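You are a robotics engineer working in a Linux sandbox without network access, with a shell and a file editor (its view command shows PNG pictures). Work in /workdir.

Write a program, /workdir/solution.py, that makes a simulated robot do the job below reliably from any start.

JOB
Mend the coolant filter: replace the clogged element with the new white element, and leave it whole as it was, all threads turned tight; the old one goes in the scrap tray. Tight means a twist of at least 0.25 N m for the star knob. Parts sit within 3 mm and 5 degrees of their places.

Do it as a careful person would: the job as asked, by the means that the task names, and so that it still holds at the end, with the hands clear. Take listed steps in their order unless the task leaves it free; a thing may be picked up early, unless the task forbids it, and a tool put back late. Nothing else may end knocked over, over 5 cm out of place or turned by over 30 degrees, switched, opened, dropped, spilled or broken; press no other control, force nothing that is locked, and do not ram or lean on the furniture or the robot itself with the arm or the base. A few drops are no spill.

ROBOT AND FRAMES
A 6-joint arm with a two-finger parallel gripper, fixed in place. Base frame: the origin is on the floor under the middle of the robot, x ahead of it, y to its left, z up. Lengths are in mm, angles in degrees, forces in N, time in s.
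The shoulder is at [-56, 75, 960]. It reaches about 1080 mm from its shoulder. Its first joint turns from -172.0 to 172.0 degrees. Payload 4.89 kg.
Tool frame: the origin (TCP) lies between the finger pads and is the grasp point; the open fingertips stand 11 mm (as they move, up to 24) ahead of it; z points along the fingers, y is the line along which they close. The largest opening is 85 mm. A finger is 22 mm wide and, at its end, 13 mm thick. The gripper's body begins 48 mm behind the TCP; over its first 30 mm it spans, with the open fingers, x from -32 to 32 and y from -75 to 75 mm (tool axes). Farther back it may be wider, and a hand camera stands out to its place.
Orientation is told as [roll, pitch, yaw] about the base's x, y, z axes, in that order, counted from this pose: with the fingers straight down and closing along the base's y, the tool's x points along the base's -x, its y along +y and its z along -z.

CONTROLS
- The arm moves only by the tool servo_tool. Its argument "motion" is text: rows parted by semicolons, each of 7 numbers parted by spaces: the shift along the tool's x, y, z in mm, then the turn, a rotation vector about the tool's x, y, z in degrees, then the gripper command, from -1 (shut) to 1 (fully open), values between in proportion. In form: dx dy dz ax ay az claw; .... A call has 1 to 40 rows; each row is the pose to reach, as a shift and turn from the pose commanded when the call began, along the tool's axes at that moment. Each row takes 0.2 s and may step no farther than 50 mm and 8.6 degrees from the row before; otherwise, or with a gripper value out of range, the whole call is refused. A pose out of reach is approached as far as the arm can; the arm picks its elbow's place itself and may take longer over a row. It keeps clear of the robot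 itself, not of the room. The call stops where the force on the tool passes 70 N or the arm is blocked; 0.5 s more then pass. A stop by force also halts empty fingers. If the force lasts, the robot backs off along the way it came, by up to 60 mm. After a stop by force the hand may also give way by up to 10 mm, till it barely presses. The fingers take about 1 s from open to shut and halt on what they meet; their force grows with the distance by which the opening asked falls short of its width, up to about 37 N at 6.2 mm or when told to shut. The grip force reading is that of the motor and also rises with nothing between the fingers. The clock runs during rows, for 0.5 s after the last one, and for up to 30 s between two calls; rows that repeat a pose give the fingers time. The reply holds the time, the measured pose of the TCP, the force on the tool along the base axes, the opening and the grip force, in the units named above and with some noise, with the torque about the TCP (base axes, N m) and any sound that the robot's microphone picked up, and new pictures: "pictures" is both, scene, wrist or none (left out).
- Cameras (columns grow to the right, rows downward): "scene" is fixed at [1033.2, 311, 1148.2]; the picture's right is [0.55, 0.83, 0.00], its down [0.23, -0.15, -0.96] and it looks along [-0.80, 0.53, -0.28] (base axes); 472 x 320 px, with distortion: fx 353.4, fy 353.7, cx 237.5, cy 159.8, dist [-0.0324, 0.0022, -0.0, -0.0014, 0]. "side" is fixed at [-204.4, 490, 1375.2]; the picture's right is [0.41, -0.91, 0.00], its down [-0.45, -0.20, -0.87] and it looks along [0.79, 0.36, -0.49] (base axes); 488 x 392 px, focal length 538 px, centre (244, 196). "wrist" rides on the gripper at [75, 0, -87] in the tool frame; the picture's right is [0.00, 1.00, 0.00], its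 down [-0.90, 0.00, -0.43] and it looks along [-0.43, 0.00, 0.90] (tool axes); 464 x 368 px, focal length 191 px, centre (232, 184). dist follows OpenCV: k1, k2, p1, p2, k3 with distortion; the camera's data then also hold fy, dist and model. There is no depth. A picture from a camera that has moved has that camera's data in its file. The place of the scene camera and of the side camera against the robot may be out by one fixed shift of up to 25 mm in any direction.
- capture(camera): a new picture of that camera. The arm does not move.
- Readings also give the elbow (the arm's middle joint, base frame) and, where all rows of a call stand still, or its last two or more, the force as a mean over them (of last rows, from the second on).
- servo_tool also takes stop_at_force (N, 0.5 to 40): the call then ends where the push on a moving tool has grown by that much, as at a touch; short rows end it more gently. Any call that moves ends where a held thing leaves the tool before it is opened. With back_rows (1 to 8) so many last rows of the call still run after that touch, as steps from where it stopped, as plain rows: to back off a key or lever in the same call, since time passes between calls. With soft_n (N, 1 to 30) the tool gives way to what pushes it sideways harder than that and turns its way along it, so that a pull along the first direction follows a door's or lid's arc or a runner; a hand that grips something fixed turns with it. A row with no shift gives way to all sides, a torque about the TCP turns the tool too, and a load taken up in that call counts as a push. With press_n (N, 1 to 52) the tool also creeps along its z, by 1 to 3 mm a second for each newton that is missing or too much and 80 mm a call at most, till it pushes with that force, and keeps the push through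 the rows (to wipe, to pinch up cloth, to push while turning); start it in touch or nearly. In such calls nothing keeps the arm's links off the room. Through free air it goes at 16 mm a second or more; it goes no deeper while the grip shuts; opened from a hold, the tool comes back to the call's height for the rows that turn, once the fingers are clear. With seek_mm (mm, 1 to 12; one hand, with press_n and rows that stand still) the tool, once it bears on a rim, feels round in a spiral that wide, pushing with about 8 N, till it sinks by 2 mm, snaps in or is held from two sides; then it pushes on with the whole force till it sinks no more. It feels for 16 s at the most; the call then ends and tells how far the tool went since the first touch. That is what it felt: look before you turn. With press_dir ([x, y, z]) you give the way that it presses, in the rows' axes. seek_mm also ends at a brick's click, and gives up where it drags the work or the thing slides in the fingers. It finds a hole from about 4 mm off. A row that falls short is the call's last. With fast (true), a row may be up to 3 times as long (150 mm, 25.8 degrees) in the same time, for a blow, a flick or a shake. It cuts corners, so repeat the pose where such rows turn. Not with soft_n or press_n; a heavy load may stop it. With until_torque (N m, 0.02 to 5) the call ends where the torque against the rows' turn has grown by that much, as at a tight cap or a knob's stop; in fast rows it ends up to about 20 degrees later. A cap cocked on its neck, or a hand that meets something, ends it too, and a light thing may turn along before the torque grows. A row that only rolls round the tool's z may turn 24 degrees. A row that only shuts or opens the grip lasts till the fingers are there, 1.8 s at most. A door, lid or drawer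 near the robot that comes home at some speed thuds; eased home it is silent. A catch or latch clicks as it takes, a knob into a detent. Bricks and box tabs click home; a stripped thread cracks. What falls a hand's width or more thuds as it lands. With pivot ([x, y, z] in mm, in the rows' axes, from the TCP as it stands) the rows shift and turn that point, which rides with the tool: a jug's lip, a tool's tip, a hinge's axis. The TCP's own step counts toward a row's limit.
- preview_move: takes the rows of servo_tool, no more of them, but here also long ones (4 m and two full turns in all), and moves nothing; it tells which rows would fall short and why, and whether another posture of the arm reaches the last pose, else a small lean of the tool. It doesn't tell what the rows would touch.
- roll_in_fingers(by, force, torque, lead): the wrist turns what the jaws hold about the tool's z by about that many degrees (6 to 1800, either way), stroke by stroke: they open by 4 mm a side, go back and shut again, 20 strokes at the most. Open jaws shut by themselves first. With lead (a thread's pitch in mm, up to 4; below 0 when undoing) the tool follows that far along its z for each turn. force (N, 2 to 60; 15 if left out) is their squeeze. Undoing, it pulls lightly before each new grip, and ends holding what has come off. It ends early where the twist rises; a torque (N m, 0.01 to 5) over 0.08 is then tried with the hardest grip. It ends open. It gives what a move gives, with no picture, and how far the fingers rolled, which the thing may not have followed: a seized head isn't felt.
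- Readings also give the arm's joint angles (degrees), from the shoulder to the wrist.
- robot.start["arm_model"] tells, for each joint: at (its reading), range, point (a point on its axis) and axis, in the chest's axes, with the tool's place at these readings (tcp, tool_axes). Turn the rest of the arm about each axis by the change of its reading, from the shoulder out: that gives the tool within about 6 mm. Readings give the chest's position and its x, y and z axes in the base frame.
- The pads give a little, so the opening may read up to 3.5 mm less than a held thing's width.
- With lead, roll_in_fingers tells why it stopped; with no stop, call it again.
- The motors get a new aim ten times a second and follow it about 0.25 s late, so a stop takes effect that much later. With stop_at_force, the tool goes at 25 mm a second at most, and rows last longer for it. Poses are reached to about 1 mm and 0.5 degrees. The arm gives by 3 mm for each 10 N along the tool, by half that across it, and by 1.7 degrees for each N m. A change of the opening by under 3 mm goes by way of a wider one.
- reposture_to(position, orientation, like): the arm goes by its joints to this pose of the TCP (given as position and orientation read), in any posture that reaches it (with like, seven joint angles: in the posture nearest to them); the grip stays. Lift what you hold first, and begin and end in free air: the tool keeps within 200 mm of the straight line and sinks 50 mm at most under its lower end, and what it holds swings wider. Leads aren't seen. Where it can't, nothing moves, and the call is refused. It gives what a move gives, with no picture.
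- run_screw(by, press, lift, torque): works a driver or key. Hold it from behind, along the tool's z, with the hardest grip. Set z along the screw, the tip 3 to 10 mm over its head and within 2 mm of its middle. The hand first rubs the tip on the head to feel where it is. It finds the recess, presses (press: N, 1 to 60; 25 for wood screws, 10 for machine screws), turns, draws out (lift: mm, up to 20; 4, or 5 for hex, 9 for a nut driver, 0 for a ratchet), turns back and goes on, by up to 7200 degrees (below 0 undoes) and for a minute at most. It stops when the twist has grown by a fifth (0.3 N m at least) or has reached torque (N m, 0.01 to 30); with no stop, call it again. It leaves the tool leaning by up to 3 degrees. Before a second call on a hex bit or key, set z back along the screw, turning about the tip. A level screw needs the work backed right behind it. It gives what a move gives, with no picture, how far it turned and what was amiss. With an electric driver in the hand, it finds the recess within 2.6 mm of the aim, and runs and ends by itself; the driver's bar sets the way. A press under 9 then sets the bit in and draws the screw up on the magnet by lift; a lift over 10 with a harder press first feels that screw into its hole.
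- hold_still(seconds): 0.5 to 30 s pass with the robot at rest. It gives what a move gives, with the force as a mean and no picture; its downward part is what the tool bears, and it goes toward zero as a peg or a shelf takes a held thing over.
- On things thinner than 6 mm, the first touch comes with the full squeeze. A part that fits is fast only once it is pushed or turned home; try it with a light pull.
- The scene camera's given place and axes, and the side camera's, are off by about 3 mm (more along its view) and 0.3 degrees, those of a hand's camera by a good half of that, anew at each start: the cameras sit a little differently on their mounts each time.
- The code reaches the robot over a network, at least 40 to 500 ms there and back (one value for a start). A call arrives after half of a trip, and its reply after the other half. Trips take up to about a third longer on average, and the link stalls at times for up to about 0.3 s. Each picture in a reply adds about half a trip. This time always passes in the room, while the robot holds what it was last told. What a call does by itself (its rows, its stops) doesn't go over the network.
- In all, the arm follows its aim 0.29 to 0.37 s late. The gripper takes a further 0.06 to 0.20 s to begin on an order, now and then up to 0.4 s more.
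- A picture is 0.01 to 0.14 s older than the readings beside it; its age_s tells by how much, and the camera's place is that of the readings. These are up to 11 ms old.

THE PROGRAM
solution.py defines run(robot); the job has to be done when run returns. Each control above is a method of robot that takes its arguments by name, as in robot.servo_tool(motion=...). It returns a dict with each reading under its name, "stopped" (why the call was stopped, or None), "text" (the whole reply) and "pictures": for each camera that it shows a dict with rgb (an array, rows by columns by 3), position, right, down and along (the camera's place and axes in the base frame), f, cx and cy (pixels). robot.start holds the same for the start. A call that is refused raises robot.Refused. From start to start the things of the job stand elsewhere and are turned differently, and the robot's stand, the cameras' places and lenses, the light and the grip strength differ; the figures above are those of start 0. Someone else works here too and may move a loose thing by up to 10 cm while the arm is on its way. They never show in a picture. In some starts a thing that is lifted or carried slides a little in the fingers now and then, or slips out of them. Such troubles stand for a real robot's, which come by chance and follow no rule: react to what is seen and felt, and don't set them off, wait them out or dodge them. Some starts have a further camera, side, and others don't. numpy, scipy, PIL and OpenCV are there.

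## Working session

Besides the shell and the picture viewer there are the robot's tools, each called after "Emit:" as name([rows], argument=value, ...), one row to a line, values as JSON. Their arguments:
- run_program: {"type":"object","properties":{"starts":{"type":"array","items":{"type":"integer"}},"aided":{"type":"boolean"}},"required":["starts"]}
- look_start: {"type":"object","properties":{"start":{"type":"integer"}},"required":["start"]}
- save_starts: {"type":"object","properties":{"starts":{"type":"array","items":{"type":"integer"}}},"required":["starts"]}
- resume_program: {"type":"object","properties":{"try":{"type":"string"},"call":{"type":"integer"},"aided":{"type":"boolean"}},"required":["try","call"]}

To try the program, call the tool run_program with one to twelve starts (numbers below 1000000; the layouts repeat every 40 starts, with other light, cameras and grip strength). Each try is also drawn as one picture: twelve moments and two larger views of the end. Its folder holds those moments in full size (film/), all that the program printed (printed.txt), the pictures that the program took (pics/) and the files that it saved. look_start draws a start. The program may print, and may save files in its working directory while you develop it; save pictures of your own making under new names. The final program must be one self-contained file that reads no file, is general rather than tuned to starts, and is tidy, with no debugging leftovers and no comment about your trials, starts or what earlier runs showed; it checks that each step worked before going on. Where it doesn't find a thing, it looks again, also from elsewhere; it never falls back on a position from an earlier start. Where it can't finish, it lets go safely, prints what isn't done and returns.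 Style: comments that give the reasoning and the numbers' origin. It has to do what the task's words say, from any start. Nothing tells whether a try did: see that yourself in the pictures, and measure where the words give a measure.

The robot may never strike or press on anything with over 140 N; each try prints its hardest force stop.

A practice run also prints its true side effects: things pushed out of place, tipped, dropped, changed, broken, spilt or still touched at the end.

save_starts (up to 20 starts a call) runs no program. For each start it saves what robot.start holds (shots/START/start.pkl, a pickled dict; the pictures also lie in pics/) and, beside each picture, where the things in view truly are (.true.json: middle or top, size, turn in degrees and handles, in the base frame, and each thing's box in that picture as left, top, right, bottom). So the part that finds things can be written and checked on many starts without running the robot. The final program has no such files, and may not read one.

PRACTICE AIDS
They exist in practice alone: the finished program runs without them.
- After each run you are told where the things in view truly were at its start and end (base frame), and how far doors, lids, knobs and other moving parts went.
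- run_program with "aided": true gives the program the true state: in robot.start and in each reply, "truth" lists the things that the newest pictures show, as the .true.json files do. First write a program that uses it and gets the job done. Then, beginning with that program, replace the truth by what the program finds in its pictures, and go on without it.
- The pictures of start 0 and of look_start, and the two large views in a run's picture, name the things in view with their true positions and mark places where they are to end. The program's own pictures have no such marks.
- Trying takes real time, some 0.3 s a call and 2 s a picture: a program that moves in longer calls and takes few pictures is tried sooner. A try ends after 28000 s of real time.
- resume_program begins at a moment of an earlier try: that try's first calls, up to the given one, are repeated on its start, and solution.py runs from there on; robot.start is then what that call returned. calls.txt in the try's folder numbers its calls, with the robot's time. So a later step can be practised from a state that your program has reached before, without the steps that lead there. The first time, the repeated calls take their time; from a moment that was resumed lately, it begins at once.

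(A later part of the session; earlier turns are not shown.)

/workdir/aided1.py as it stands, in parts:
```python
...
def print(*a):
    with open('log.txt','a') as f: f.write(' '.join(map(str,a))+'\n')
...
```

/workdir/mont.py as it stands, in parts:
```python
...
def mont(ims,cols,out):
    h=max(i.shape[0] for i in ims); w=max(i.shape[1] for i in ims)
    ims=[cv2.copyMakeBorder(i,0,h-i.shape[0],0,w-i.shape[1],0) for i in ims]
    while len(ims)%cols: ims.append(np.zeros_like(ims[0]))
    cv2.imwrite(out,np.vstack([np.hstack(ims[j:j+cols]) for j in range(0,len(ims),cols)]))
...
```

```bash
cd /workdir; ls runs/012_start0; cat runs/012_start0/log.txt | head -150; cat pk.py mont.py
```

```text
00_over.pkl
01_cal.pkl
02_cal.pkl
03_cal.pkl
04_cal.pkl
05_knobpre.pkl
06_knobheld.pkl
07_knoblow.pkl
08_knobleft.pkl
09_canpre.pkl
10_canseat.pkl
11_canheld.pkl
12_canlow.pkl
13_canleft.pkl
14_oldpre.pkl
15_oldheld.pkl
16_oldlow.pkl
17_oldleft.pkl
18_over2.pkl
19_whitefar.pkl
20_whitepre.pkl
21_whitegrip.pkl
22_whiteup.pkl
23_whiteabove.pkl
24_whitein.pkl
25_whiteon.pkl
26_canfar.pkl
27_canpre.pkl
28_canfar.pkl
29_canpre.pkl
30_cangrip.pkl
31_canup.pkl
32_canabove.pkl
33_canin.pkl
34_canon.pkl
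35_knobfar.pkl
36_knobpre.pkl
37_knobgrip.pkl
38_knobabove.pkl
39_knobin.pkl
40_snug.pkl
41_end.pkl
calls.txt
film
film.png
log.txt
pics
printed.txt
solution.py
start.pkl
go 2.8 [364.2, 702.7, 1087.9] [0.0, 0.1, 66.7] F [-0.4, 0.0, 0.2] Mz 0.0 w 85.3 0.1 
SNAP over [('white e', [422.0, 880.0, 776.0], 0), ('filter ', [380.0, 745.0, 827.0], 0), ('star kn', [380.0, 745.0, 887.0], 0), ('scrap t', [550.0, 755.0, 755.0], 0)]
go 7.3 [390.4, 726.4, 952.7] [0.1, 0.1, -58.3] F [0.2, 0.5, -0.2] Mz 0.0 w 85.3 0.0 
SNAP cal [('white e', [422.0, 880.0, 776.0], 0), ('filter ', [380.0, 745.0, 827.0], 0), ('star kn', [380.0, 745.0, 887.0], 0), ('scrap t', [550.0, 755.0, 755.0], 0)]
go 10.7 [401.0, 755.1, 953.2] [0.0, 0.1, 22.0] F [0.1, -0.3, 0.3] Mz 0.02 w 85.3 0.1 
SNAP cal [('white e', [422.0, 880.0, 776.0], 0), ('filter ', [380.0, 745.0, 827.0], 0), ('star kn', [380.0, 745.0, 887.0], 0), ('scrap t', [550.0, 755.0, 755.0], 0)]
go 14.2 [372.4, 764.7, 954.4] [0.1, 0.1, 111.5] F [-0.9, 1.1, -0.3] Mz 0.02 w 85.3 0.1 
SNAP cal [('white e', [422.0, 880.0, 776.0], 0), ('filter ', [380.0, 745.0, 827.0], 0), ('star kn', [380.0, 745.0, 887.0], 0), ('scrap t', [550.0, 755.0, 755.0], 0)]
go 17.5 [356.0, 741.0, 951.9] [0.0, 0.0, -168.1] F [-0.3, 0.2, -0.1] Mz 0.01 w 85.3 0.1 
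SNAP cal [('white e', [422.0, 880.0, 776.0], 0), ('filter ', [380.0, 745.0, 827.0], 0), ('star kn', [380.0, 745.0, 887.0], 0), ('scrap t', [550.0, 755.0, 755.0], 0)]
go 22.6 [371.6, 743.3, 936.2] [-0.2, -0.2, 29.2] F [0.1, 0.0, 0.2] Mz -0.01 w 57.3 0.2 
go 25.9 [380.2, 745.3, 926.1] [0.3, 0.1, -60.2] F [0.4, -0.2, -0.6] Mz 0.01 w 57.3 0.0 
SNAP knobpre [('white e', [422.0, 880.0, 776.0], 0), ('filter ', [380.0, 745.0, 827.0], 0), ('star kn', [380.0, 745.0, 887.0], 0), ('scrap t', [550.0, 755.0, 755.0], 0)]
go 27.2 [379.2, 745.5, 898.8] [-0.2, -0.2, -60.1] F [0.0, -0.5, -0.3] Mz -0.01 w 57.3 0.0 
grip 28.9 [379.5, 745.7, 898.9] [-0.1, -0.1, -59.8] F [0.74, 0.47, 0.21] Mz 0.0 w 37.5 36.6 
turn 31.9 [381.2, 745.1, 899.7] [-0.1, -0.1, -179.9] F [-0.4, -0.4, -5.1] Mz -0.07 w 37.5 36.7 
grip 34.2 [381.2, 745.1, 899.7] [-0.1, -0.1, -179.8] F [-0.29, -0.2, -0.26] Mz 0.02 w 57.3 0.0 
turn 37.3 [381.0, 744.2, 900.8] [0.0, 0.0, -59.8] F [0.4, -0.3, 0.7] Mz 0.0 w 57.3 0.0 
grip 39.0 [380.7, 744.0, 901.0] [-0.1, 0.0, -59.8] F [-0.61, -0.08, 0.11] Mz 0.0 w 37.6 36.1 
turn 42.0 [379.0, 745.1, 901.8] [-0.1, 0.0, -179.6] F [-3.8, 2.6, 0.7] Mz -0.04 w 37.6 36.9 
grip 43.9 [379.0, 745.1, 901.8] [-0.1, 0.0, -179.4] F [-0.17, 0.34, 0.05] Mz 0.02 w 57.0 0.0 
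turn 47.0 [380.6, 744.9, 902.0] [-0.2, 0.0, -59.7] F [0.3, 0.7, 1.2] Mz 0.0 w 57.7 0.1 
grip 48.6 [380.3, 744.7, 902.3] [-0.2, 0.0, -59.7] F [-0.12, -0.25, 0.13] Mz 0.01 w 38.0 36.7 
turn 51.7 [379.8, 745.1, 902.9] [-0.2, -0.1, -179.7] F [-1.8, 1.9, -1.8] Mz -0.04 w 38.0 36.9 
grip 53.2 [380.5, 744.3, 902.7] [-0.2, -0.1, -179.6] F [-0.34, 0.6, -0.37] Mz 0.0 w 57.3 0.1 
turn 56.2 [381.2, 744.1, 903.1] [-0.2, 0.1, -59.8] F [0.3, 0.0, 0.0] Mz 0.03 w 58.0 0.0 
grip 57.9 [380.7, 743.7, 903.2] [-0.3, 0.1, -59.8] F [-1.26, -1.02, 0.15] Mz 0.0 w 37.9 36.9 
turn 61.0 [378.7, 745.1, 903.9] [-0.1, -0.1, -179.5] F [-4.6, -0.1, 0.2] Mz -0.04 w 37.9 36.8 
grip 62.9 [378.7, 745.1, 903.9] [-0.1, -0.1, -179.3] F [-0.27, 0.08, 0.19] Mz 0.0 w 57.7 0.2 
turn 66.0 [381.0, 745.2, 903.3] [-0.1, 0.0, -59.9] F [-0.6, -0.3, -0.4] Mz 0.0 w 57.7 0.0 
grip 68.4 [380.3, 744.9, 903.4] [-0.2, 0.0, -59.8] F [-2.58, -1.31, 0.41] Mz -0.01 w 38.0 36.0 
turn 71.5 [379.8, 745.0, 904.2] [-0.2, -0.1, -179.9] F [-2.3, 0.9, 0.4] Mz -0.04 w 38.0 35.8 
grip 72.9 [380.4, 744.2, 904.4] [-0.2, -0.1, -179.8] F [-0.76, 0.47, -0.09] Mz 0.03 w 57.9 0.1 
turn 76.0 [380.2, 744.6, 904.3] [-0.1, -0.2, -59.7] F [-0.1, -1.0, -0.6] Mz -0.02 w 57.9 0.1 
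grip 77.7 [380.1, 744.6, 904.6] [-0.2, -0.1, -59.8] F [0.17, 0.15, -0.07] Mz 0.01 w 38.0 37.2 
turn 80.7 [379.8, 744.9, 905.3] [-0.2, -0.2, -179.9] F [-1.9, 2.1, 0.0] Mz -0.03 w 38.0 37.0 
grip 82.2 [380.8, 744.2, 905.0] [0.1, 0.3, -179.8] F [-0.21, 0.43, 0.01] Mz 0.02 w 57.3 0.1 
turn 85.3 [380.9, 744.4, 906.1] [-0.2, -0.1, -59.8] F [0.5, 0.7, 0.1] Mz -0.02 w 57.5 0.1 
grip 86.9 [380.5, 744.3, 906.1] [-0.3, -0.1, -59.7] F [-0.21, -0.11, 0.18] Mz 0.05 w 38.2 37.2 
turn 90.0 [379.3, 744.8, 906.8] [-0.1, -0.1, -179.9] F [-4.0, -3.3, 3.5] Mz -0.05 w 38.2 36.2 
pull 91.5 [379.3, 744.8, 906.8] [-0.2, -0.1, -179.5] F [-2.4, 1.4, 0.2] Mz -0.01 w 38.2 36.8 ["stopped in row 4: the force on the tool changed by as much as was asked; the commanded pose now lies on the row's line, as far along as the tool got"]
grip 93.0 [381.6, 744.6, 906.8] [-0.2, -0.1, -180.0] F [-0.3, 0.43, 0.1] Mz -0.01 w 57.7 0.0 
turn 96.1 [380.1, 745.2, 907.4] [-0.2, 0.2, -59.6] F [-0.9, 0.4, 0.5] Mz -0.02 w 57.7 0.3 
grip 97.7 [380.1, 745.2, 907.6] [-0.1, -0.1, -59.6] F [0.17, -0.23, -0.05] Mz 0.02 w 38.0 36.7 
turn 100.8 [379.9, 745.0, 908.6] [-0.1, -0.2, -179.7] F [-2.7, 1.4, -0.3] Mz -0.03 w 38.0 36.4 
pull 102.2 [379.9, 745.0, 908.6] [-0.1, -0.1, -179.6] F [-0.4, -0.4, -2.0] Mz 0.03 w 38.0 36.9 ["stopped in row 4: the force on the tool changed by as much as was asked; the commanded pose now lies on the row's line, as far along as the tool got"]
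grip 103.7 [379.9, 745.0, 908.6] [-0.1, -0.1, -179.6] F [-0.28, 0.06, -0.1] Mz -0.04 w 57.5 0.1 
turn 106.7 [381.0, 744.9, 908.0] [0.0, -0.1, -60.0] F [-0.2, -0.5, 0.2] Mz 0.02 w 57.5 0.0 
grip 108.4 [380.4, 744.3, 908.4] [-0.1, -0.1, -59.9] F [-1.08, -0.7, 0.42] Mz 0.01 w 38.1 37.0 
turn 111.7 [379.7, 745.1, 909.2] [0.3, -0.2, -179.5] F [-4.8, -0.6, -0.3] Mz 0.0 w 38.1 37.2 
pull 113.7 [380.7, 745.8, 918.8] [0.3, 0.0, -179.8] F [0.2, -0.2, -1.3] Mz -0.02 w 38.1 36.8 
go 114.8 [379.8, 744.0, 943.0] [0.3, 0.1, -179.8] F [-0.2, -0.8, 0.2] Mz -0.03 w 38.1 37.2 
go 118.9 [380.5, 745.0, 943.4] [0.2, 0.1, 60.1] F [0.2, -0.6, -0.7] Mz -0.01 w 38.1 36.6 
SNAP knobheld [('white e', [422.0, 880.0, 776.0], 0), ('filter ', [380.0, 745.0, 827.0], 0), ('star kn', [380.0, 744.0, 928.0], 0), ('scrap t', [550.0, 755.0, 755.0], 0)]
go 121.4 [231.8, 676.4, 943.3] [0.2, -0.1, 66.6] F [0.0, -0.9, -0.4] Mz -0.01 w 38.1 36.9 
go 123.2 [231.9, 673.4, 793.4] [0.3, -0.1, 66.6] F [0.2, -1.0, -1.2] Mz -0.03 w 38.1 37.3 
SNAP knoblow [('white e', [422.0, 880.0, 776.0], 0), ('filter ', [380.0, 745.0, 827.0], 0), ('star kn', [232.0, 673.0, 779.0], 0), ('scrap t', [550.0, 755.0, 755.0], 0)]
down 125.7 [228.7, 675.8, 767.8] [0.2, -0.1, 66.6] F [-0.7, 0.6, 1.1] Mz 0.03 w 38.1 36.8 ["stopped in row 1: the force on the tool changed by as much as was asked; the commanded pose now lies on the row's line, as far along as the tool got"]
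grip 127.2 [228.7, 675.7, 767.8] [0.3, -0.1, 66.6] F [-0.15, 0.06, 0.19] Mz 0.01 w 57.7 0.0 
go 128.7 [228.3, 677.9, 829.0] [0.3, -0.1, 66.6] F [-0.2, 0.1, -0.4] Mz 0.0 w 57.7 0.2 
SNAP knobleft [('white e', [422.0, 880.0, 776.0], 0), ('filter ', [380.0, 745.0, 827.0], 0), ('star kn', [228.0, 675.0, 753.0], 0), ('scrap t', [550.0, 755.0, 755.0], 0)]
go 130.4 [229.0, 674.3, 929.9] [0.3, -0.2, 66.6] F [0.1, -0.1, 0.5] Mz -0.02 w 85.3 0.1 
go 132.5 [377.0, 745.0, 928.1] [-0.2, 0.0, 66.6] F [-0.3, -0.3, 0.2] Mz -0.01 w 85.3 0.1 
SNAP canpre [('white e', [422.0, 880.0, 776.0], 0), ('filter ', [380.0, 745.0, 827.0], 0), ('star kn', [228.0, 675.0, 753.0], 0), ('scrap t', [550.0, 755.0, 755.0], 0)]
go 134.0 [380.4, 743.8, 859.8] [-0.2, 0.0, 66.6] F [0.3, -0.8, -0.3] Mz -0.01 w 85.3 0.1 
grip 136.5 [380.1, 743.9, 859.8] [-0.3, 0.0, 66.7] F [-0.35, 0.21, 0.13] Mz 0.0 w 55.5 36.0 
SNAP canseat [('white e', [422.0, 880.0, 776.0], 0), ('filter ', [381.0, 745.0, 827.0], 0), ('star kn', [228.0, 675.0, 753.0], 0), ('scrap t', [550.0, 755.0, 755.0], 0)]
go 139.7 [379.4, 746.4, 981.9] [-0.3, 0.0, 66.7] F [0.0, -0.5, -1.7] Mz -0.02 w 55.5 36.1 
SNAP canheld [('white e', [422.0, 880.0, 776.0], 0), ('filter ', [380.0, 747.0, 949.0], 0), ('star kn', [228.0, 675.0, 753.0], 0), ('clogged', [380.0, 745.0, 822.0], 0), ('scrap t', [550.0, 755.0, 755.0], 0)]
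go 142.0 [180.9, 787.6, 980.5] [0.1, -0.1, 66.7] F [-0.2, 0.2, -2.1] Mz 0.01 w 55.5 35.8 
go 143.9 [178.6, 784.7, 839.3] [0.1, -0.2, 66.6] F [0.1, 0.5, -1.8] Mz 0.01 w 55.5 36.1 
SNAP canlow [('white e', [422.0, 880.0, 776.0], 0), ('filter ', [179.0, 786.0, 806.0], 0), ('star kn', [228.0, 675.0, 753.0], 0), ('clogged', [380.0, 745.0, 822.0], 0), ('scrap t', [550.0, 755.0, 755.0], 0)]
down 146.0 [179.8, 784.4, 819.8] [0.1, -0.1, 66.7] F [0.0, -0.5, -1.5] Mz 0.02 w 55.5 36.0 ["stopped in row 1: the force on the tool changed by as much as was asked; the commanded pose now lies on the row's line, as far along as the tool got"]
grip 147.7 [179.7, 784.4, 819.8] [0.1, -0.1, 66.6] F [0.08, 0.07, -0.37] Mz 0.02 w 85.2 0.2 
go 149.1 [182.4, 783.3, 879.0] [0.1, -0.1, 66.6] F [-0.3, 0.7, -0.5] Mz 0.0 w 85.2 0.1 
SNAP canleft [('white e', [422.0, 880.0, 776.0], 0), ('filter ', [180.0, 786.0, 787.0], 0), ('star kn', [228.0, 675.0, 753.0], 0), ('clogged', [380.0, 745.0, 822.0], 0), ('scrap t', [550.0, 755.0, 755.0], 0)]
go 150.7 [179.8, 781.4, 950.3] [0.1, -0.2, 66.6] F [0.1, 0.4, -0.6] Mz 0.0 w 85.2 0.0 
go 153.0 [378.9, 747.0, 933.7] [-0.2, -8.0, 67.1] F [0.3, -0.1, 0.0] Mz 0.01 w 85.2 0.1 
SNAP oldpre [('white e', [422.0, 880.0, 776.0], 0), ('filter ', [180.0, 786.0, 787.0], 0), ('star kn', [228.0, 675.0, 753.0], 0), ('clogged', [380.0, 745.0, 822.0], 0), ('scrap t', [550.0, 755.0, 755.0], 0)]
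go 154.7 [382.9, 743.7, 847.2] [-0.2, -8.0, 67.1] F [-0.1, 0.3, -0.3] Mz 0.0 w 63.9 0.0 
grip 156.4 [381.3, 744.4, 847.8] [0.1, -8.1, 67.2] F [-2.97, 2.0, 0.5] Mz 0.02 w 39.9 36.4 
go 159.0 [380.6, 746.3, 962.5] [0.0, -8.0, 67.2] F [-0.4, -0.8, -0.8] Mz 0.02 w 39.9 36.6 
SNAP oldheld [('white e', [422.0, 880.0, 776.0], 0), ('filter ', [180.0, 786.0, 787.0], 0), ('star kn', [228.0, 675.0, 753.0], 0), ('clogged', [381.0, 746.0, 937.0], 0), ('scrap t', [550.0, 755.0, 755.0], 0)]
go 161.4 [550.6, 752.2, 959.3] [-0.2, -8.0, 56.8] F [0.6, 0.2, -1.3] Mz -0.01 w 39.9 36.9 
go 163.2 [550.6, 753.7, 825.6] [-0.3, -7.9, 56.9] F [0.8, 0.6, -0.9] Mz -0.01 w 39.9 36.7 
SNAP oldlow [('white e', [422.0, 880.0, 776.0], 0), ('filter ', [180.0, 786.0, 787.0], 0), ('star kn', [228.0, 675.0, 753.0], 0), ('clogged', [551.0, 753.0, 800.0], 0), ('scrap t', [550.0, 755.0, 755.0], 0)]
down 165.4 [550.0, 757.1, 805.9] [-0.2, -8.0, 56.9] F [0.9, 1.0, 0.7] Mz 0.01 w 39.9 36.9 ["stopped in row 1: the force on the tool changed by as much as was asked; the commanded pose now lies on the row's line, as far along as the tool got"]
grip 166.9 [549.5, 756.3, 805.4] [-0.2, -8.0, 56.9] F [0.25, 0.15, 0.14] Mz 0.01 w 64.4 0.0 
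go 168.4 [551.0, 758.4, 868.1] [-0.2, -8.0, 56.9] F [0.6, 0.4, 0.5] Mz 0.02 w 64.4 0.1 
SNAP oldleft [('white e', [422.0, 880.0, 776.0], 0), ('filter ', [180.0, 786.0, 787.0], 0), ('star kn', [228.0, 675.0, 753.0], 0), ('clogged', [550.0, 757.0, 780.0], 0), ('scrap t', [550.0, 756.0, 755.0], 0)]
go 170.1 [548.7, 758.2, 949.6] [-0.2, -8.0, 56.9] F [0.7, -0.3, -0.6] Mz -0.02 w 85.2 0.1 
go 172.2 [374.9, 727.9, 990.7] [0.1, 0.3, 66.7] F [-0.4, -0.2, -0.6] Mz 0.0 w 85.2 0.1 
SNAP over2 [('white e', [422.0, 880.0, 776.0], 0), ('filter ', [180.0, 786.0, 787.0], 0), ('star kn', [228.0, 675.0, 753.0], 0), ('clogged', [550.0, 757.0, 780.0], 0), ('scrap t', [550.0, 756.0, 755.0], 0)]
go 175.6 [375.1, 727.9, 990.8] [0.1, 0.3, 66.7] F [-0.02, 0.0, -0.1] Mz -0.01 w 85.2 0.0 
go 177.6 [418.2, 881.2, 951.2] [0.1, -15.9, 51.6] F [-0.1, -0.3, 0.0] Mz 0.02 w 85.2 0.1 
SNAP whitefar [('white e', [422.0, 880.0, 776.0], 0), ('filter ', [180.0, 786.0, 787.0], 0), ('star kn', [228.0, 675.0, 753.0], 0), ('clogged', [550.0, 757.0, 780.0], 0), ('scrap t', [550.0, 756.0, 755.0], 0)]
go 179.6 [425.6, 880.8, 848.2] [0.2, -16.0, 51.6] F [-0.7, 0.3, 0.0] Mz -0.01 w 68.4 0.0 
SNAP whitepre [('white e', [422.0, 880.0, 776.0], 0), ('filter ', [180.0, 786.0, 787.0], 0), ('star kn', [228.0, 675.0, 753.0], 0), ('clogged', [550.0, 757.0, 780.0], 0), ('scrap t', [550.0, 756.0, 755.0], 0)]
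go 181.1 [422.4, 881.2, 797.9] [0.1, -16.0, 51.6] F [-0.1, 0.4, -0.3] Mz 0.0 w 68.4 0.1 
grip 183.5 [422.3, 881.2, 797.9] [0.1, -16.0, 51.6] F [-0.07, 0.09, 0.0] Mz -0.04 w 40.0 35.5 
SNAP whitegrip [('white e', [422.0, 880.0, 776.0], 0), ('filter ', [180.0, 786.0, 787.0], 0), ('star kn', [228.0, 675.0, 753.0], 0), ('clogged', [550.0, 757.0, 780.0], 0), ('scrap t', [550.0, 756.0, 755.0], 0)]
go 185.8 [421.9, 878.4, 957.7] [0.1, -16.0, 51.6] F [-0.9, -0.8, -0.1] Mz 0.0 w 40.0 36.2 
SNAP whiteup [('white e', [421.0, 878.0, 936.0], 0), ('filter ', [180.0, 786.0, 787.0], 0), ('star kn', [228.0, 675.0, 753.0], 0), ('clogged', [550.0, 757.0, 780.0], 0), ('scrap t', [550.0, 756.0, 755.0], 0)]
go 187.9 [380.9, 745.8, 961.1] [-0.3, -16.1, 67.0] F [0.3, -0.2, 0.2] Mz 0.01 w 40.0 36.1 
SNAP whiteabove [('white e', [381.0, 745.0, 939.0], 0), ('filter ', [180.0, 786.0, 787.0], 0), ('star kn', [228.0, 675.0, 753.0], 0), ('clogged', [550.0, 757.0, 780.0], 0), ('scrap t', [550.0, 756.0, 755.0], 0)]
go 189.2 [379.5, 745.7, 959.8] [-0.4, -16.1, 67.0] F [-0.4, 0.1, 0.0] Mz 0.03 w 40.0 36.4 
in 192.7 [378.9, 745.2, 905.6] [-0.7, -16.5, 67.0] F [3.5, 0.8, -1.4] Mz 0.0 w 40.0 35.9 ["stopped in row 2: the force on the tool changed by as much as was asked; the commanded pose now lies on the row's line, as far along as the tool got"]
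seek 202.7 [381.0, 747.6, 844.3] [1.2, -13.6, 66.6] F [-0.18, -3.63, 1.34] Mz 0.0 w 40.0 36.2 ['the tool went since the first touch: [0.7, 0.1, -45.6]']
in 203.8 [381.1, 747.7, 844.2] [1.1, -13.6, 66.6] F [-2.2, -4.1, 8.3] Mz -0.01 w 40.0 35.9 
SNAP whitein [('white e', [380.0, 746.0, 822.0], 1), ('filter ', [180.0, 786.0, 787.0], 0), ('star kn', [228.0, 675.0, 753.0], 0), ('clogged', [550.0, 757.0, 780.0], 0), ('scrap t', [550.0, 756.0, 755.0], 0)]
grip 206.1 [380.9, 747.7, 844.3] [1.0, -13.7, 66.6] F [-0.09, -0.08, 0.37] Mz 0.02 w 67.4 0.1 
go 207.6 [381.4, 748.2, 910.7] [1.0, -13.7, 66.6] F [-0.5, -0.4, 0.2] Mz 0.02 w 68.3 0.1 
SNAP whiteon [('white e', [380.0, 746.0, 822.0], 0), ('filter ', [180.0, 786.0, 787.0], 0), ('star kn', [228.0, 675.0, 753.0], 0), ('clogged', [550.0, 757.0, 780.0], 0), ('scrap t', [550.0, 756.0, 755.0], 0)]
go 209.8 [379.9, 747.7, 939.7] [1.0, -13.7, 66.6] F [0.1, -0.1, -0.5] Mz -0.01 w 85.1 0.1 
go 213.0 [182.2, 785.8, 951.7] [0.3, 0.3, 66.6] F [1.0, 0.4, -0.1] Mz -0.01 w 85.1 0.0 
SNAP canfar [('white e', [380.0, 746.0, 822.0], 0), ('filter ', [180.0, 786.0, 787.0], 0), ('star kn', [228.0, 675.0, 753.0], 0), ('clogged', [550.0, 757.0, 780.0], 0), ('scrap t', [550.0, 756.0, 755.0], 0)]
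go 215.0 [181.5, 788.6, 870.3] [0.3, 0.3, 66.6] F [0.5, -0.4, 0.6] Mz 0.0 w 85.1 0.1 
SNAP canpre [('white e', [380.0, 746.0, 822.0], 0), ('filter ', [242.0, 735.0, 787.0], 0), ('star kn', [228.0, 675.0, 753.0], 0), ('scrap t', [550.0, 756.0, 755.0], 0)]
MOVED
go 217.6 [180.7, 787.4, 938.2] [0.3, 0.3, 66.6] F [0.2, 0.6, 0.1] Mz 0.01 w 85.1 0.1 
go 219.9 [240.3, 733.4, 950.0] [-0.1, 0.0, 111.8] F [-0.2, 0.1, 0.0] Mz 0.03 w 85.1 0.0 
SNAP canfar [('white e', [380.0, 746.0, 822.0], 0), ('filter ', [242.0, 735.0, 787.0], 0), ('star kn', [228.0, 675.0, 753.0], 0), ('clogged', [550.0, 757.0, 780.0], 0), ('scrap t', [550.0, 756.0, 755.0], 0)]
go 221.8 [242.4, 735.1, 869.8] [-0.1, 0.0, 111.8] F [-0.5, 0.0, 0.1] Mz 0.02 w 85.1 0.0 
SNAP canpre [('white e', [380.0, 746.0, 822.0], 0), ('filter ', [242.0, 735.0, 787.0], 0), ('star kn', [228.0, 675.0, 753.0], 0), ('scrap t', [550.0, 756.0, 755.0], 0)]
go 223.3 [243.0, 735.3, 818.2] [-0.1, 0.0, 111.8] F [-0.1, -0.3, 0.0] Mz 0.03 w 85.1 0.2 
grip 225.7 [243.1, 735.4, 818.0] [-0.1, 0.0, 111.8] F [-0.41, 0.08, -0.01] Mz -0.03 w 55.7 36.3 
SNAP cangrip [('white e', [380.0, 746.0, 822.0], 0), ('filter ', [243.0, 736.0, 787.0], 0), ('star kn', [228.0, 675.0, 753.0], 0), ('scrap t', [550.0, 756.0, 755.0], 0)]
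go 227.8 [244.9, 736.2, 979.5] [0.0, 0.0, 111.8] F [0.4, -0.2, -1.9] Mz -0.01 w 55.7 36.4 
SNAP canup [('white e', [380.0, 746.0, 822.0], 0), ('filter ', [245.0, 736.0, 948.0], 0), ('star kn', [228.0, 675.0, 753.0], 0), ('clogged', [550.0, 757.0, 780.0], 0), ('scrap t', [550.0, 756.0, 755.0], 0)]
go 230.4 [378.7, 742.4, 972.0] [0.0, 0.0, 66.8] F [0.1, -0.3, -1.7] Mz 0.01 w 55.7 36.1 
SNAP canabove [('white e', [380.0, 746.0, 822.0], 0), ('filter ', [379.0, 743.0, 941.0], 0), ('star kn', [228.0, 675.0, 753.0], 0), ('clogged', [550.0, 757.0, 780.0], 0), ('scrap t', [550.0, 756.0, 755.0], 0)]
go 231.7 [379.5, 745.5, 971.8] [0.0, 0.0, 66.8] F [-0.4, 0.6, -1.6] Mz 0.0 w 55.7 36.5 
in 237.2 [380.8, 744.9, 857.8] [0.1, 0.0, 66.8] F [-2.8, 0.1, -1.3] Mz 0.0 w 55.7 36.5 
SNAP canin [('white e', [380.0, 746.0, 822.0], 0), ('filter ', [381.0, 745.0, 827.0], 0), ('star kn', [228.0, 675.0, 753.0], 0), ('clogged', [550.0, 757.0, 780.0], 0), ('scrap t', [550.0, 756.0, 755.0], 0)]
grip 239.1 [381.4, 745.8, 858.0] [0.1, 0.0, 66.8] F [-0.6, -0.14, -0.46] Mz -0.05 w 84.7 0.0 
go 240.5 [379.1, 745.8, 926.2] [0.1, 0.0, 66.8] F [-1.0, 0.1, -0.2] Mz 0.0 w 84.7 0.1 
SNAP canon [('white e', [380.0, 746.0, 822.0], 0), ('filter ', [381.0, 745.0, 827.0], 0), ('star kn', [228.0, 675.0, 753.0], 0), ('clogged', [550.0, 757.0, 780.0], 0), ('scrap t', [550.0, 756.0, 755.0], 0)]
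go 242.1 [379.2, 745.8, 940.4] [0.1, 0.0, 66.8] F [0.2, -0.5, 0.0] Mz -0.03 w 84.7 0.1 
go 244.2 [227.1, 676.2, 948.7] [0.0, -0.1, 66.8] F [0.1, 0.5, 1.0] Mz 0.0 w 84.7 0.2 
SNAP knobfar [('white e', [380.0, 746.0, 822.0], 0), ('filter ', [381.0, 745.0, 827.0], 0), ('star kn', [228.0, 675.0, 753.0], 0), ('clogged', [550.0, 757.0, 780.0], 0), ('scrap t', [550.0, 756.0, 755.0], 0)]
go 246.3 [228.4, 674.5, 801.3] [0.1, 0.0, 66.8] F [0.3, 0.0, 0.3] Mz -0.01 w 58.3 0.1 
SNAP knobpre [('white e', [380.0, 746.0, 822.0], 0), ('filter ', [381.0, 745.0, 827.0], 0), ('star kn', [228.0, 675.0, 753.0], 0), ('scrap t', [550.0, 756.0, 755.0], 0)]
go 247.6 [229.3, 676.0, 766.2] [0.1, 0.0, 66.8] F [-0.9, 0.0, -0.1] Mz -0.02 w 58.3 0.0 
grip 249.3 [229.2, 675.9, 766.2] [0.1, 0.0, 66.8] F [-0.04, 0.06, 0.23] Mz -0.01 w 37.7 37.0 
SNAP knobgrip [('white e', [380.0, 746.0, 822.0], 0), ('filter ', [381.0, 745.0, 827.0], 0), ('star kn', [229.0, 675.0, 753.0], 0), ('scrap t', [550.0, 756.0, 755.0], 0)]
go 251.2 [228.4, 675.8, 923.6] [0.1, 0.0, 66.8] F [0.1, 0.4, -0.5] Mz -0.01 w 37.7 36.7 
go 255.3 [378.7, 744.2, 928.1] [0.0, 0.1, -172.9] F [0.3, 0.1, -1.1] Mz 0.01 w 37.7 36.7 
SNAP knobabove [('white e', [380.0, 746.0, 822.0], 0), ('filter ', [381.0, 745.0, 827.0], 0), ('star kn', [380.0, 745.0, 915.0], 0), ('clogged', [550.0, 757.0, 780.0], 0), ('scrap t', [550.0, 756.0, 755.0], 0)]
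go 256.6 [378.7, 744.3, 928.1] [0.0, 0.1, -173.0] F [-0.17, -0.17, -0.25] Mz -0.02 w 37.7 37.0 
in 258.6 [379.1, 745.0, 906.9] [0.0, 0.2, -173.0] F [-1.0, 0.8, 1.0] Mz 0.03 w 37.7 37.0 ["stopped in row 1: the force on the tool changed by as much as was asked; the commanded pose now lies on the row's line, as far along as the tool got"]
import sys,pickle,cv2,numpy as np
from mont import mont
cols=int(sys.argv[1]); sc=float(sys.argv[2]); ims=[]
for f in sys.argv[3:]:
    r=pickle.load(open(f,'rb'))
    for c,p in r['pictures'].items():
        im=cv2.resize(p['rgb'][...,::-1],None,fx=sc,fy=sc,interpolation=cv2.INTER_CUBIC if sc>1 else cv2.INTER_AREA)
        cv2.putText(im,f.split('/')[-1][:-4],(5,15),0,.5,(0,255,255),1); ims.append(im)
mont(ims,cols,'v/m.png')
import sys,pickle,cv2,numpy as np,glob
def mont(ims,cols,out):
    h=max(i.shape[0] for i in ims); w=max(i.shape[1] for i in ims)
    ims=[cv2.copyMakeBorder(i,0,h-i.shape[0],0,w-i.shape[1],0) for i in ims]
    while len(ims)%cols: ims.append(np.zeros_like(ims[0]))
    cv2.imwrite(out,np.vstack([np.hstack(ims[j:j+cols]) for j in range(0,len(ims),cols)]))
if __name__=='__main__':
    cols=int(sys.argv[1]); sc=float(sys.argv[2]); ims=[]
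    for f in sys.argv[3:]:
        im=cv2.imread(f); im=cv2.resize(im,None,fx=sc,fy=sc,interpolation=cv2.INTER_CUBIC if sc>1 else cv2.INTER_AREA)
        cv2.putText(im,f.split('/')[-1][:-4],(5,15),0,.5,(0,255,255),1); ims.append(im)
    mont(ims,cols,'v/m.png')
```

```bash
cd /workdir; python pk.py 3 1.3 runs/012_start{0,3,5,7,13,16}/00_over.pkl; cp v/m.png v/m1.png;  python pk.py 3 1.3 runs/012_start{18,23,24,26,34,38}/00_over.pkl; cp v/m.png v/m2.png; python -c "
import pickle
r=pickle.load(open('runs/012_start0/00_over.pkl','rb'))
print(r.keys()); print({k:v for k,v in r['pictures']['wrist'].items() if k!='rgb'}); 
for t in r['truth']: print(t)
s=pickle.load(open('runs/012_start0/start.pkl','rb'))
print(s.keys())
for c,p in s['pictures'].items(): print(c,{k:v for k,v in p.items() if k!='rgb'})
"
```

```text
dict_keys(['stopped', 'text', 'taken', 'truth', 'pictures', 'state'])
{'position': array([ 334.3,  634. , 1174.7]), 'right': array([-0.9177,  0.3972,  0.0031]), 'down': array([0.3596, 0.8275, 0.4311]), 'along': array([ 0.1687,  0.3968, -0.9023]), 'f': 191.1, 'cx': 232.0, 'cy': 184.0, 'age_s': 0.053}
{'name': 'white element', 'centre': [422.0, 880.0, 776.0], 'size': [40.0, 40.0, 72.0], 'yaw': 51.0, 'tilt': 0, 'foot_top_z': [740.0, 812.0]}
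{'name': 'filter canister', 'centre': [380.0, 745.0, 827.0], 'size': [56.0, 56.0, 94.0], 'yaw': 0.0, 'tilt': 0, 'foot_top_z': [780.0, 874.0]}
{'name': 'star knob', 'centre': [380.0, 745.0, 887.0], 'size': [42.0, 38.0, 26.0], 'yaw': 0.0, 'tilt': 0, 'foot_top_z': [874.0, 900.0]}
{'name': 'filter scrap tray', 'top': [550.0, 755.0, 744.0], 'size': [112.0, 132.0], 'yaw': 0.0}
{'name': 'scrap tray', 'centre': [550.0, 755.0, 755.0], 'size': [120.0, 140.0, 30.0], 'yaw': 0.0, 'tilt': 0, 'foot_top_z': [740.0, 770.0]}
{'name': 'red-ringed collet', 'centre': [225.0, 885.0, 760.0], 'size': [24.0, 24.0, 40.0], 'yaw': -2.0, 'tilt': 0, 'foot_top_z': [740.0, 780.0]}
{'name': 'yellow-ringed collet', 'centre': [465.0, 945.0, 760.0], 'size': [24.0, 24.0, 40.0], 'yaw': -2.0, 'tilt': 0, 'foot_top_z': [740.0, 780.0]}
{'name': 'black air tube', 'centre': [90.0, 757.0, 743.0], 'corners': [[104.0, 656.0, 742.0], [109.0, 870.0, 747.0], [71.0, 870.0, 747.0], [76.0, 656.0, 742.0]], 'top_z': 747.0}
dict_keys(['stopped', 'text', 'time', 'position', 'orientation', 'contact_force', 'moment', 'grip_width', 'finger_force', 'joint angles', 'elbow', 'chest position', 'chest axes', 'truth', 'pictures', 'arm_model'])
scene {'position': array([1033.2,  311. , 1148.2]), 'right': array([0.5542, 0.8324, 0.    ]), 'down': array([ 0.23  , -0.1531, -0.9611]), 'along': array([-0.8   ,  0.5326, -0.2763]), 'f': 353.4, 'cx': 237.5, 'cy': 159.8, 'fy': 353.7, 'dist': array([-0.0324,  0.0022, -0.    , -0.0014,  0.    ]), 'model': 'radial', 'age_s': 0.021}
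wrist {'position': array([ 142.8,  488.7, 1199.3]), 'right': array([0.0022, 1.    , 0.0029]), 'down': array([ 0.9033, -0.0032,  0.4291]), 'along': array([ 0.4291,  0.0016, -0.9033]), 'f': 191.1, 'cx': 232.0, 'cy': 184.0, 'age_s': 0.048}
side {'position': array([-204.4,  490. , 1375.2]), 'right': array([ 0.4139, -0.9103,  0.    ]), 'down': array([-0.4453, -0.2024, -0.8722]), 'along': array([ 0.794 ,  0.361 , -0.4891]), 'f': 538.5, 'cx': 244.0, 'cy': 196.0, 'age_s': 0.032}
```

View /workdir/v/m1.png

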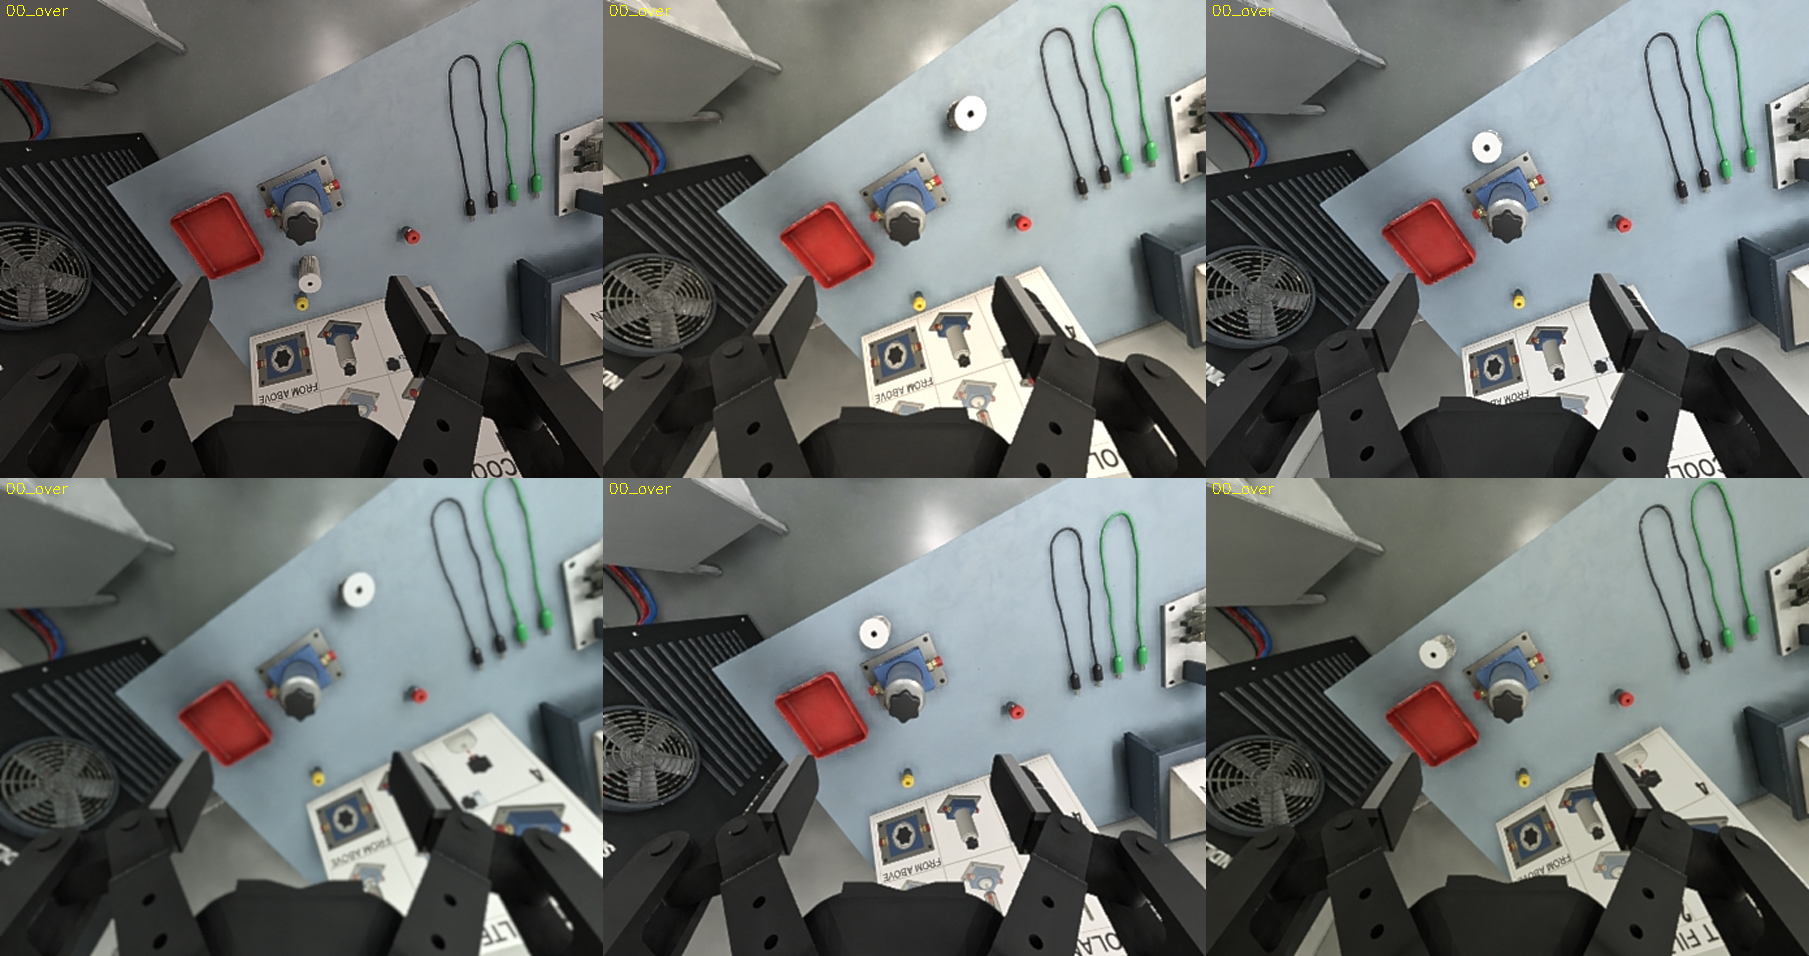

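View /workdir/v/m2.png

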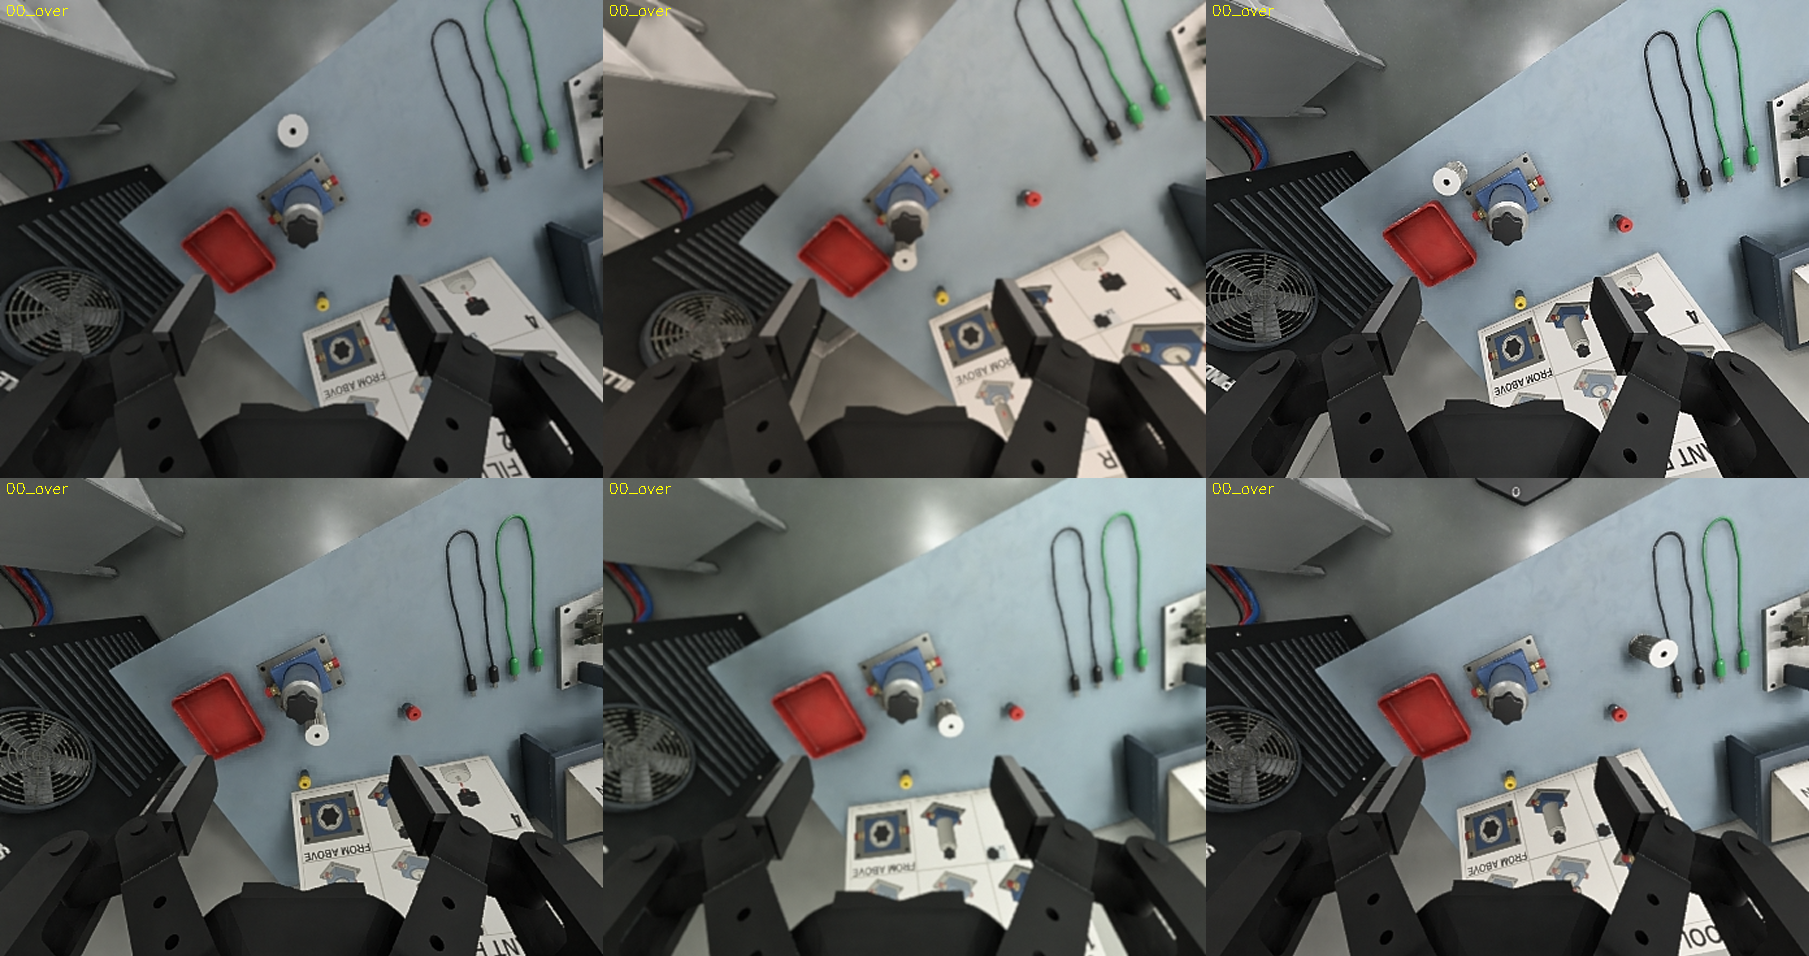

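```bash
cd /workdir; cat > sm.py <<'E'
import sys,pickle,cv2,numpy as np
from mont import mont
cam=sys.argv[1]; cols=int(sys.argv[2]); sc=float(sys.argv[3]); ims=[]
for s in sys.argv[4:]:
    r=pickle.load(open(f'shots/{s}/start.pkl','rb')); p=r['pictures'][cam]
    im=cv2.resize(p['rgb'][...,::-1],None,fx=sc,fy=sc,interpolation=cv2.INTER_CUBIC if sc>1 else cv2.INTER_AREA)
    cv2.putText(im,s,(5,15),0,.5,(0,255,255),1); ims.append(im)
mont(ims,cols,'v/m.png')
E
python sm.py wrist 8 .5 $(seq 0 39); cp v/m.png v/m1.png; python sm.py scene 5 .8 $(seq 12 39); cp v/m.png v/m2.png
python - <<'E'
import pickle,json,glob,numpy as np
for s in range(40):
    r=pickle.load(open(f'shots/{s}/start.pkl','rb'))
    T={}
    for f in glob.glob(f'shots/{s}/pics/*.true.json'):
        j=json.load(open(f))
        for t in (j if isinstance(j,list) else j.get('things',j.get('truth',[]))): T[t['name']]=t
    k=T.get('star knob',T.get('filter canister',{})).get('centre')
    print(s,r['position'],r['orientation'],k,T.get('scrap tray',{}).get('centre'),T.get('white element',{}).get('centre'),r['pictures']['scene']['position'],r['pictures']['scene']['f'], 'dist' in r['pictures']['wrist'])
E
```

```text
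0 [218.0, 488.7, 1112.2] [0.0, 0.0, 0.0] [380.0, 745.0, 887.0] None [422.0, 880.0, 776.0] [1033.2  311.  1148.2] 353.4 False
1 [257.2, 417.7, 1108.2] [0.0, 0.0, 0.0] [380.0, 695.0, 887.0] None [366.0, 851.0, 776.0] [1039.6  267.7 1259.8] 365.9 False
2 [258.9, 497.1, 1160.2] [0.0, 0.0, 0.0] [430.0, 645.0, 887.0] None [258.0, 619.0, 776.0] [-445.2   10.4 1317.6] 414.7 False
3 [291.0, -324.3, 1161.3] [0.0, 0.0, 0.0] [695.0, -380.0, 887.0] None [629.0, -242.0, 776.0] [ 221.1  291.1 1145.1] 414.7 False
4 [-32.0, 560.1, 1093.7] [0.0, 0.0, 0.0] [330.0, 695.0, 887.0] None [168.0, 699.0, 776.0] [-450.8  375.4 1132.5] 414.7 False
5 [357.6, 505.9, 1083.5] [0.0, 0.0, 0.0] [725.0, 188.0, 887.0] None [652.0, 137.0, 776.0] [-274.   387.6 1175. ] 414.7 False
6 [386.4, 282.2, 1158.4] [0.0, 0.0, 0.0] [380.0, 645.0, 887.0] None [303.0, 737.0, 776.0] [-311.9  238.1 1090.4] 414.7 False
7 [528.9, -303.6, 1094.8] [0.0, 0.0, 0.0] [223.0, -760.0, 887.0] None [271.0, -620.0, 776.0] [ 631.9  163.3 1130.8] 414.7 False
8 [570.6, 160.1, 1103.5] [0.0, 0.0, 0.0] [530.0, 645.0, 887.0] None [354.0, 589.0, 776.0] [-641.5  318.1 1245.4] 414.7 False
9 [508.2, 302.8, 1184.2] [0.0, 0.0, 0.0] [430.0, 645.0, 887.0] None [445.0, 814.0, 776.0] [-396.4  -24.9 1337.6] 414.7 False
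10 [332.7, 319.7, 1106.7] [0.0, 0.0, 0.0] [380.0, 695.0, 887.0] None [252.0, 749.0, 776.0] [-890.7 -115.1 1470.3] 414.7 False
11 [344.1, 326.4, 1146.4] [0.0, 0.0, 0.0] [380.0, 645.0, 887.0] None [212.0, 622.0, 776.0] [-347.3  294.  1174.4] 413.2 False
12 [71.8, 475.9, 1135.7] [0.0, 0.0, 0.0] [430.0, 645.0, 887.0] None [287.0, 588.0, 776.0] [-516.5  -79.4 1215.9] 414.7 False
13 [100.5, 484.5, 1178.5] [0.0, 0.0, 0.0] [380.0, 695.0, 887.0] None [387.0, 609.0, 776.0] [-652.4   90.1 1191.3] 414.7 False
14 [369.0, 230.3, 1102.1] [0.0, -0.1, 0.0] [380.0, 645.0, 887.0] None [264.0, 664.0, 776.0] [-419.   332.  1150.4] 395.6 False
15 [472.7, 181.8, 1168.8] [0.0, 0.0, 0.0] [430.0, 645.0, 887.0] None [237.0, 610.0, 776.0] [1300.8 -201.4 1367.5] 414.7 False
16 [435.9, 394.8, 1102.3] [0.0, 0.0, 0.0] [866.0, 187.0, 887.0] None [845.0, 71.0, 776.0] [ -76.9  431.3 1148.5] 414.7 False
17 [319.2, 312.6, 1154.6] [0.0, 0.0, 0.0] [380.0, 645.0, 887.0] None [387.0, 802.0, 776.0] [-290.5  306.5 1135.8] 414.7 False
18 [586.3, 242.3, 1103.0] [0.0, 0.0, 0.0] [530.0, 695.0, 887.0] None [480.0, 597.0, 776.0] [1181.8   64.3 1276.2] 414.7 False
19 [475.5, 193.9, 1113.8] [0.0, 0.0, 0.0] [430.0, 745.0, 887.0] None [279.0, 815.0, 776.0] [1083.1  -37.1 1151.9] 414.7 False
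20 [154.0, 538.9, 1121.8] [0.0, 0.0, 0.0] [480.0, 695.0, 887.0] None [311.0, 707.0, 776.0] [-207.7  191.3 1149.1] 414.7 False
21 [297.0, 354.0, 1161.8] [0.0, 0.0, 0.0] [530.0, 595.0, 887.0] None [532.0, 726.0, 776.0] [1329.9 -164.3 1318.3] 414.7 False
22 [454.0, 249.0, 1131.9] [0.0, -0.1, 0.0] [380.0, 745.0, 887.0] None [192.0, 722.0, 776.0] [1104.1  220.5 1245.6] 374.7 False
23 [441.5, -285.2, 1135.4] [0.0, 0.0, 0.0] [645.0, -530.0, 887.0] None [713.0, -596.0, 776.0] [   85.2 -1051.2  1118.9] 348.8 False
24 [487.5, 206.9, 1135.2] [0.0, 0.0, 0.0] [430.0, 645.0, 887.0] None [487.0, 567.0, 776.0] [-348.6  390.7 1134. ] 396.7 False
25 [602.8, 62.1, 1169.2] [0.0, 0.0, 0.0] [530.0, 645.0, 887.0] None [432.0, 714.0, 776.0] [-325.3  204.8 1107.9] 414.7 False
26 [514.5, 254.4, 1096.7] [0.0, -0.1, 0.0] [380.0, 695.0, 887.0] None [392.0, 784.0, 776.0] [-437.2  344.8 1194.6] 378.2 False
27 [105.3, 432.8, 1174.1] [0.0, 0.0, 0.0] [430.0, 745.0, 887.0] None [420.0, 638.0, 776.0] [-339.   246.8 1152.7] 414.7 False
28 [263.6, 534.0, 1127.9] [0.0, 0.0, 0.0] [380.0, 595.0, 887.0] None [387.0, 736.0, 776.0] [-1048.3  -565.9  1689.9] 414.7 False
29 [415.0, -260.1, 1098.4] [0.0, 0.0, 0.0] [645.0, -480.0, 887.0] None [549.0, -501.0, 776.0] [ -132.3 -1323.8  1309.9] 414.7 False
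30 [229.1, 367.9, 1159.1] [0.0, 0.0, 0.0] [760.0, 223.0, 887.0] None [614.0, 382.0, 776.0] [-517.5  436.5 1364.2] 414.7 False
31 [547.5, 106.2, 1165.0] [0.1, -0.1, 0.0] [430.0, 645.0, 887.0] None [306.0, 643.0, 776.0] [-369.5  249.4 1154.7] 414.7 False
32 [239.3, 519.9, 1139.1] [0.0, 0.0, 0.0] [380.0, 645.0, 887.0] None [230.0, 719.0, 776.0] [1136.4  -94.5 1345.5] 414.7 False
33 [455.0, 380.8, 1174.5] [0.0, 0.0, 0.0] [530.0, 645.0, 887.0] None [324.0, 612.0, 776.0] [-128.1  179.4 1121.9] 394.0 False
34 [472.7, 32.9, 1184.0] [0.0, 0.0, 0.0] [831.0, 294.0, 887.0] None [868.0, 391.0, 776.0] [  91.5  613.7 1212.1] 357.5 False
35 [540.0, 148.4, 1103.9] [0.0, 0.0, 0.0] [795.0, 188.0, 887.0] None [701.0, 331.0, 776.0] [ 782.  -595.4 1155.1] 361.3 False
36 [401.1, 431.6, 1136.3] [0.0, 0.0, 0.0] [380.0, 645.0, 887.0] None [196.0, 624.0, 776.0] [-488.4  -51.6 1177.6] 414.7 False
37 [24.0, 560.0, 1130.5] [0.0, 0.0, 0.0] [430.0, 745.0, 887.0] None [342.0, 659.0, 776.0] [1012.5  248.8 1138.5] 342.8 False
38 [211.9, 559.8, 1076.0] [0.0, 0.0, 0.0] [330.0, 595.0, 887.0] [500.0, 605.0, 755.0] [104.0, 642.0, 776.0] [1113.9 -122.5 1350.9] 414.7 False
39 [413.4, -224.5, 1106.7] [0.0, 0.0, 0.0] [645.0, -530.0, 887.0] None [555.0, -542.0, 776.0] [ 213.9  213.7 1106.2] 414.7 False
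```

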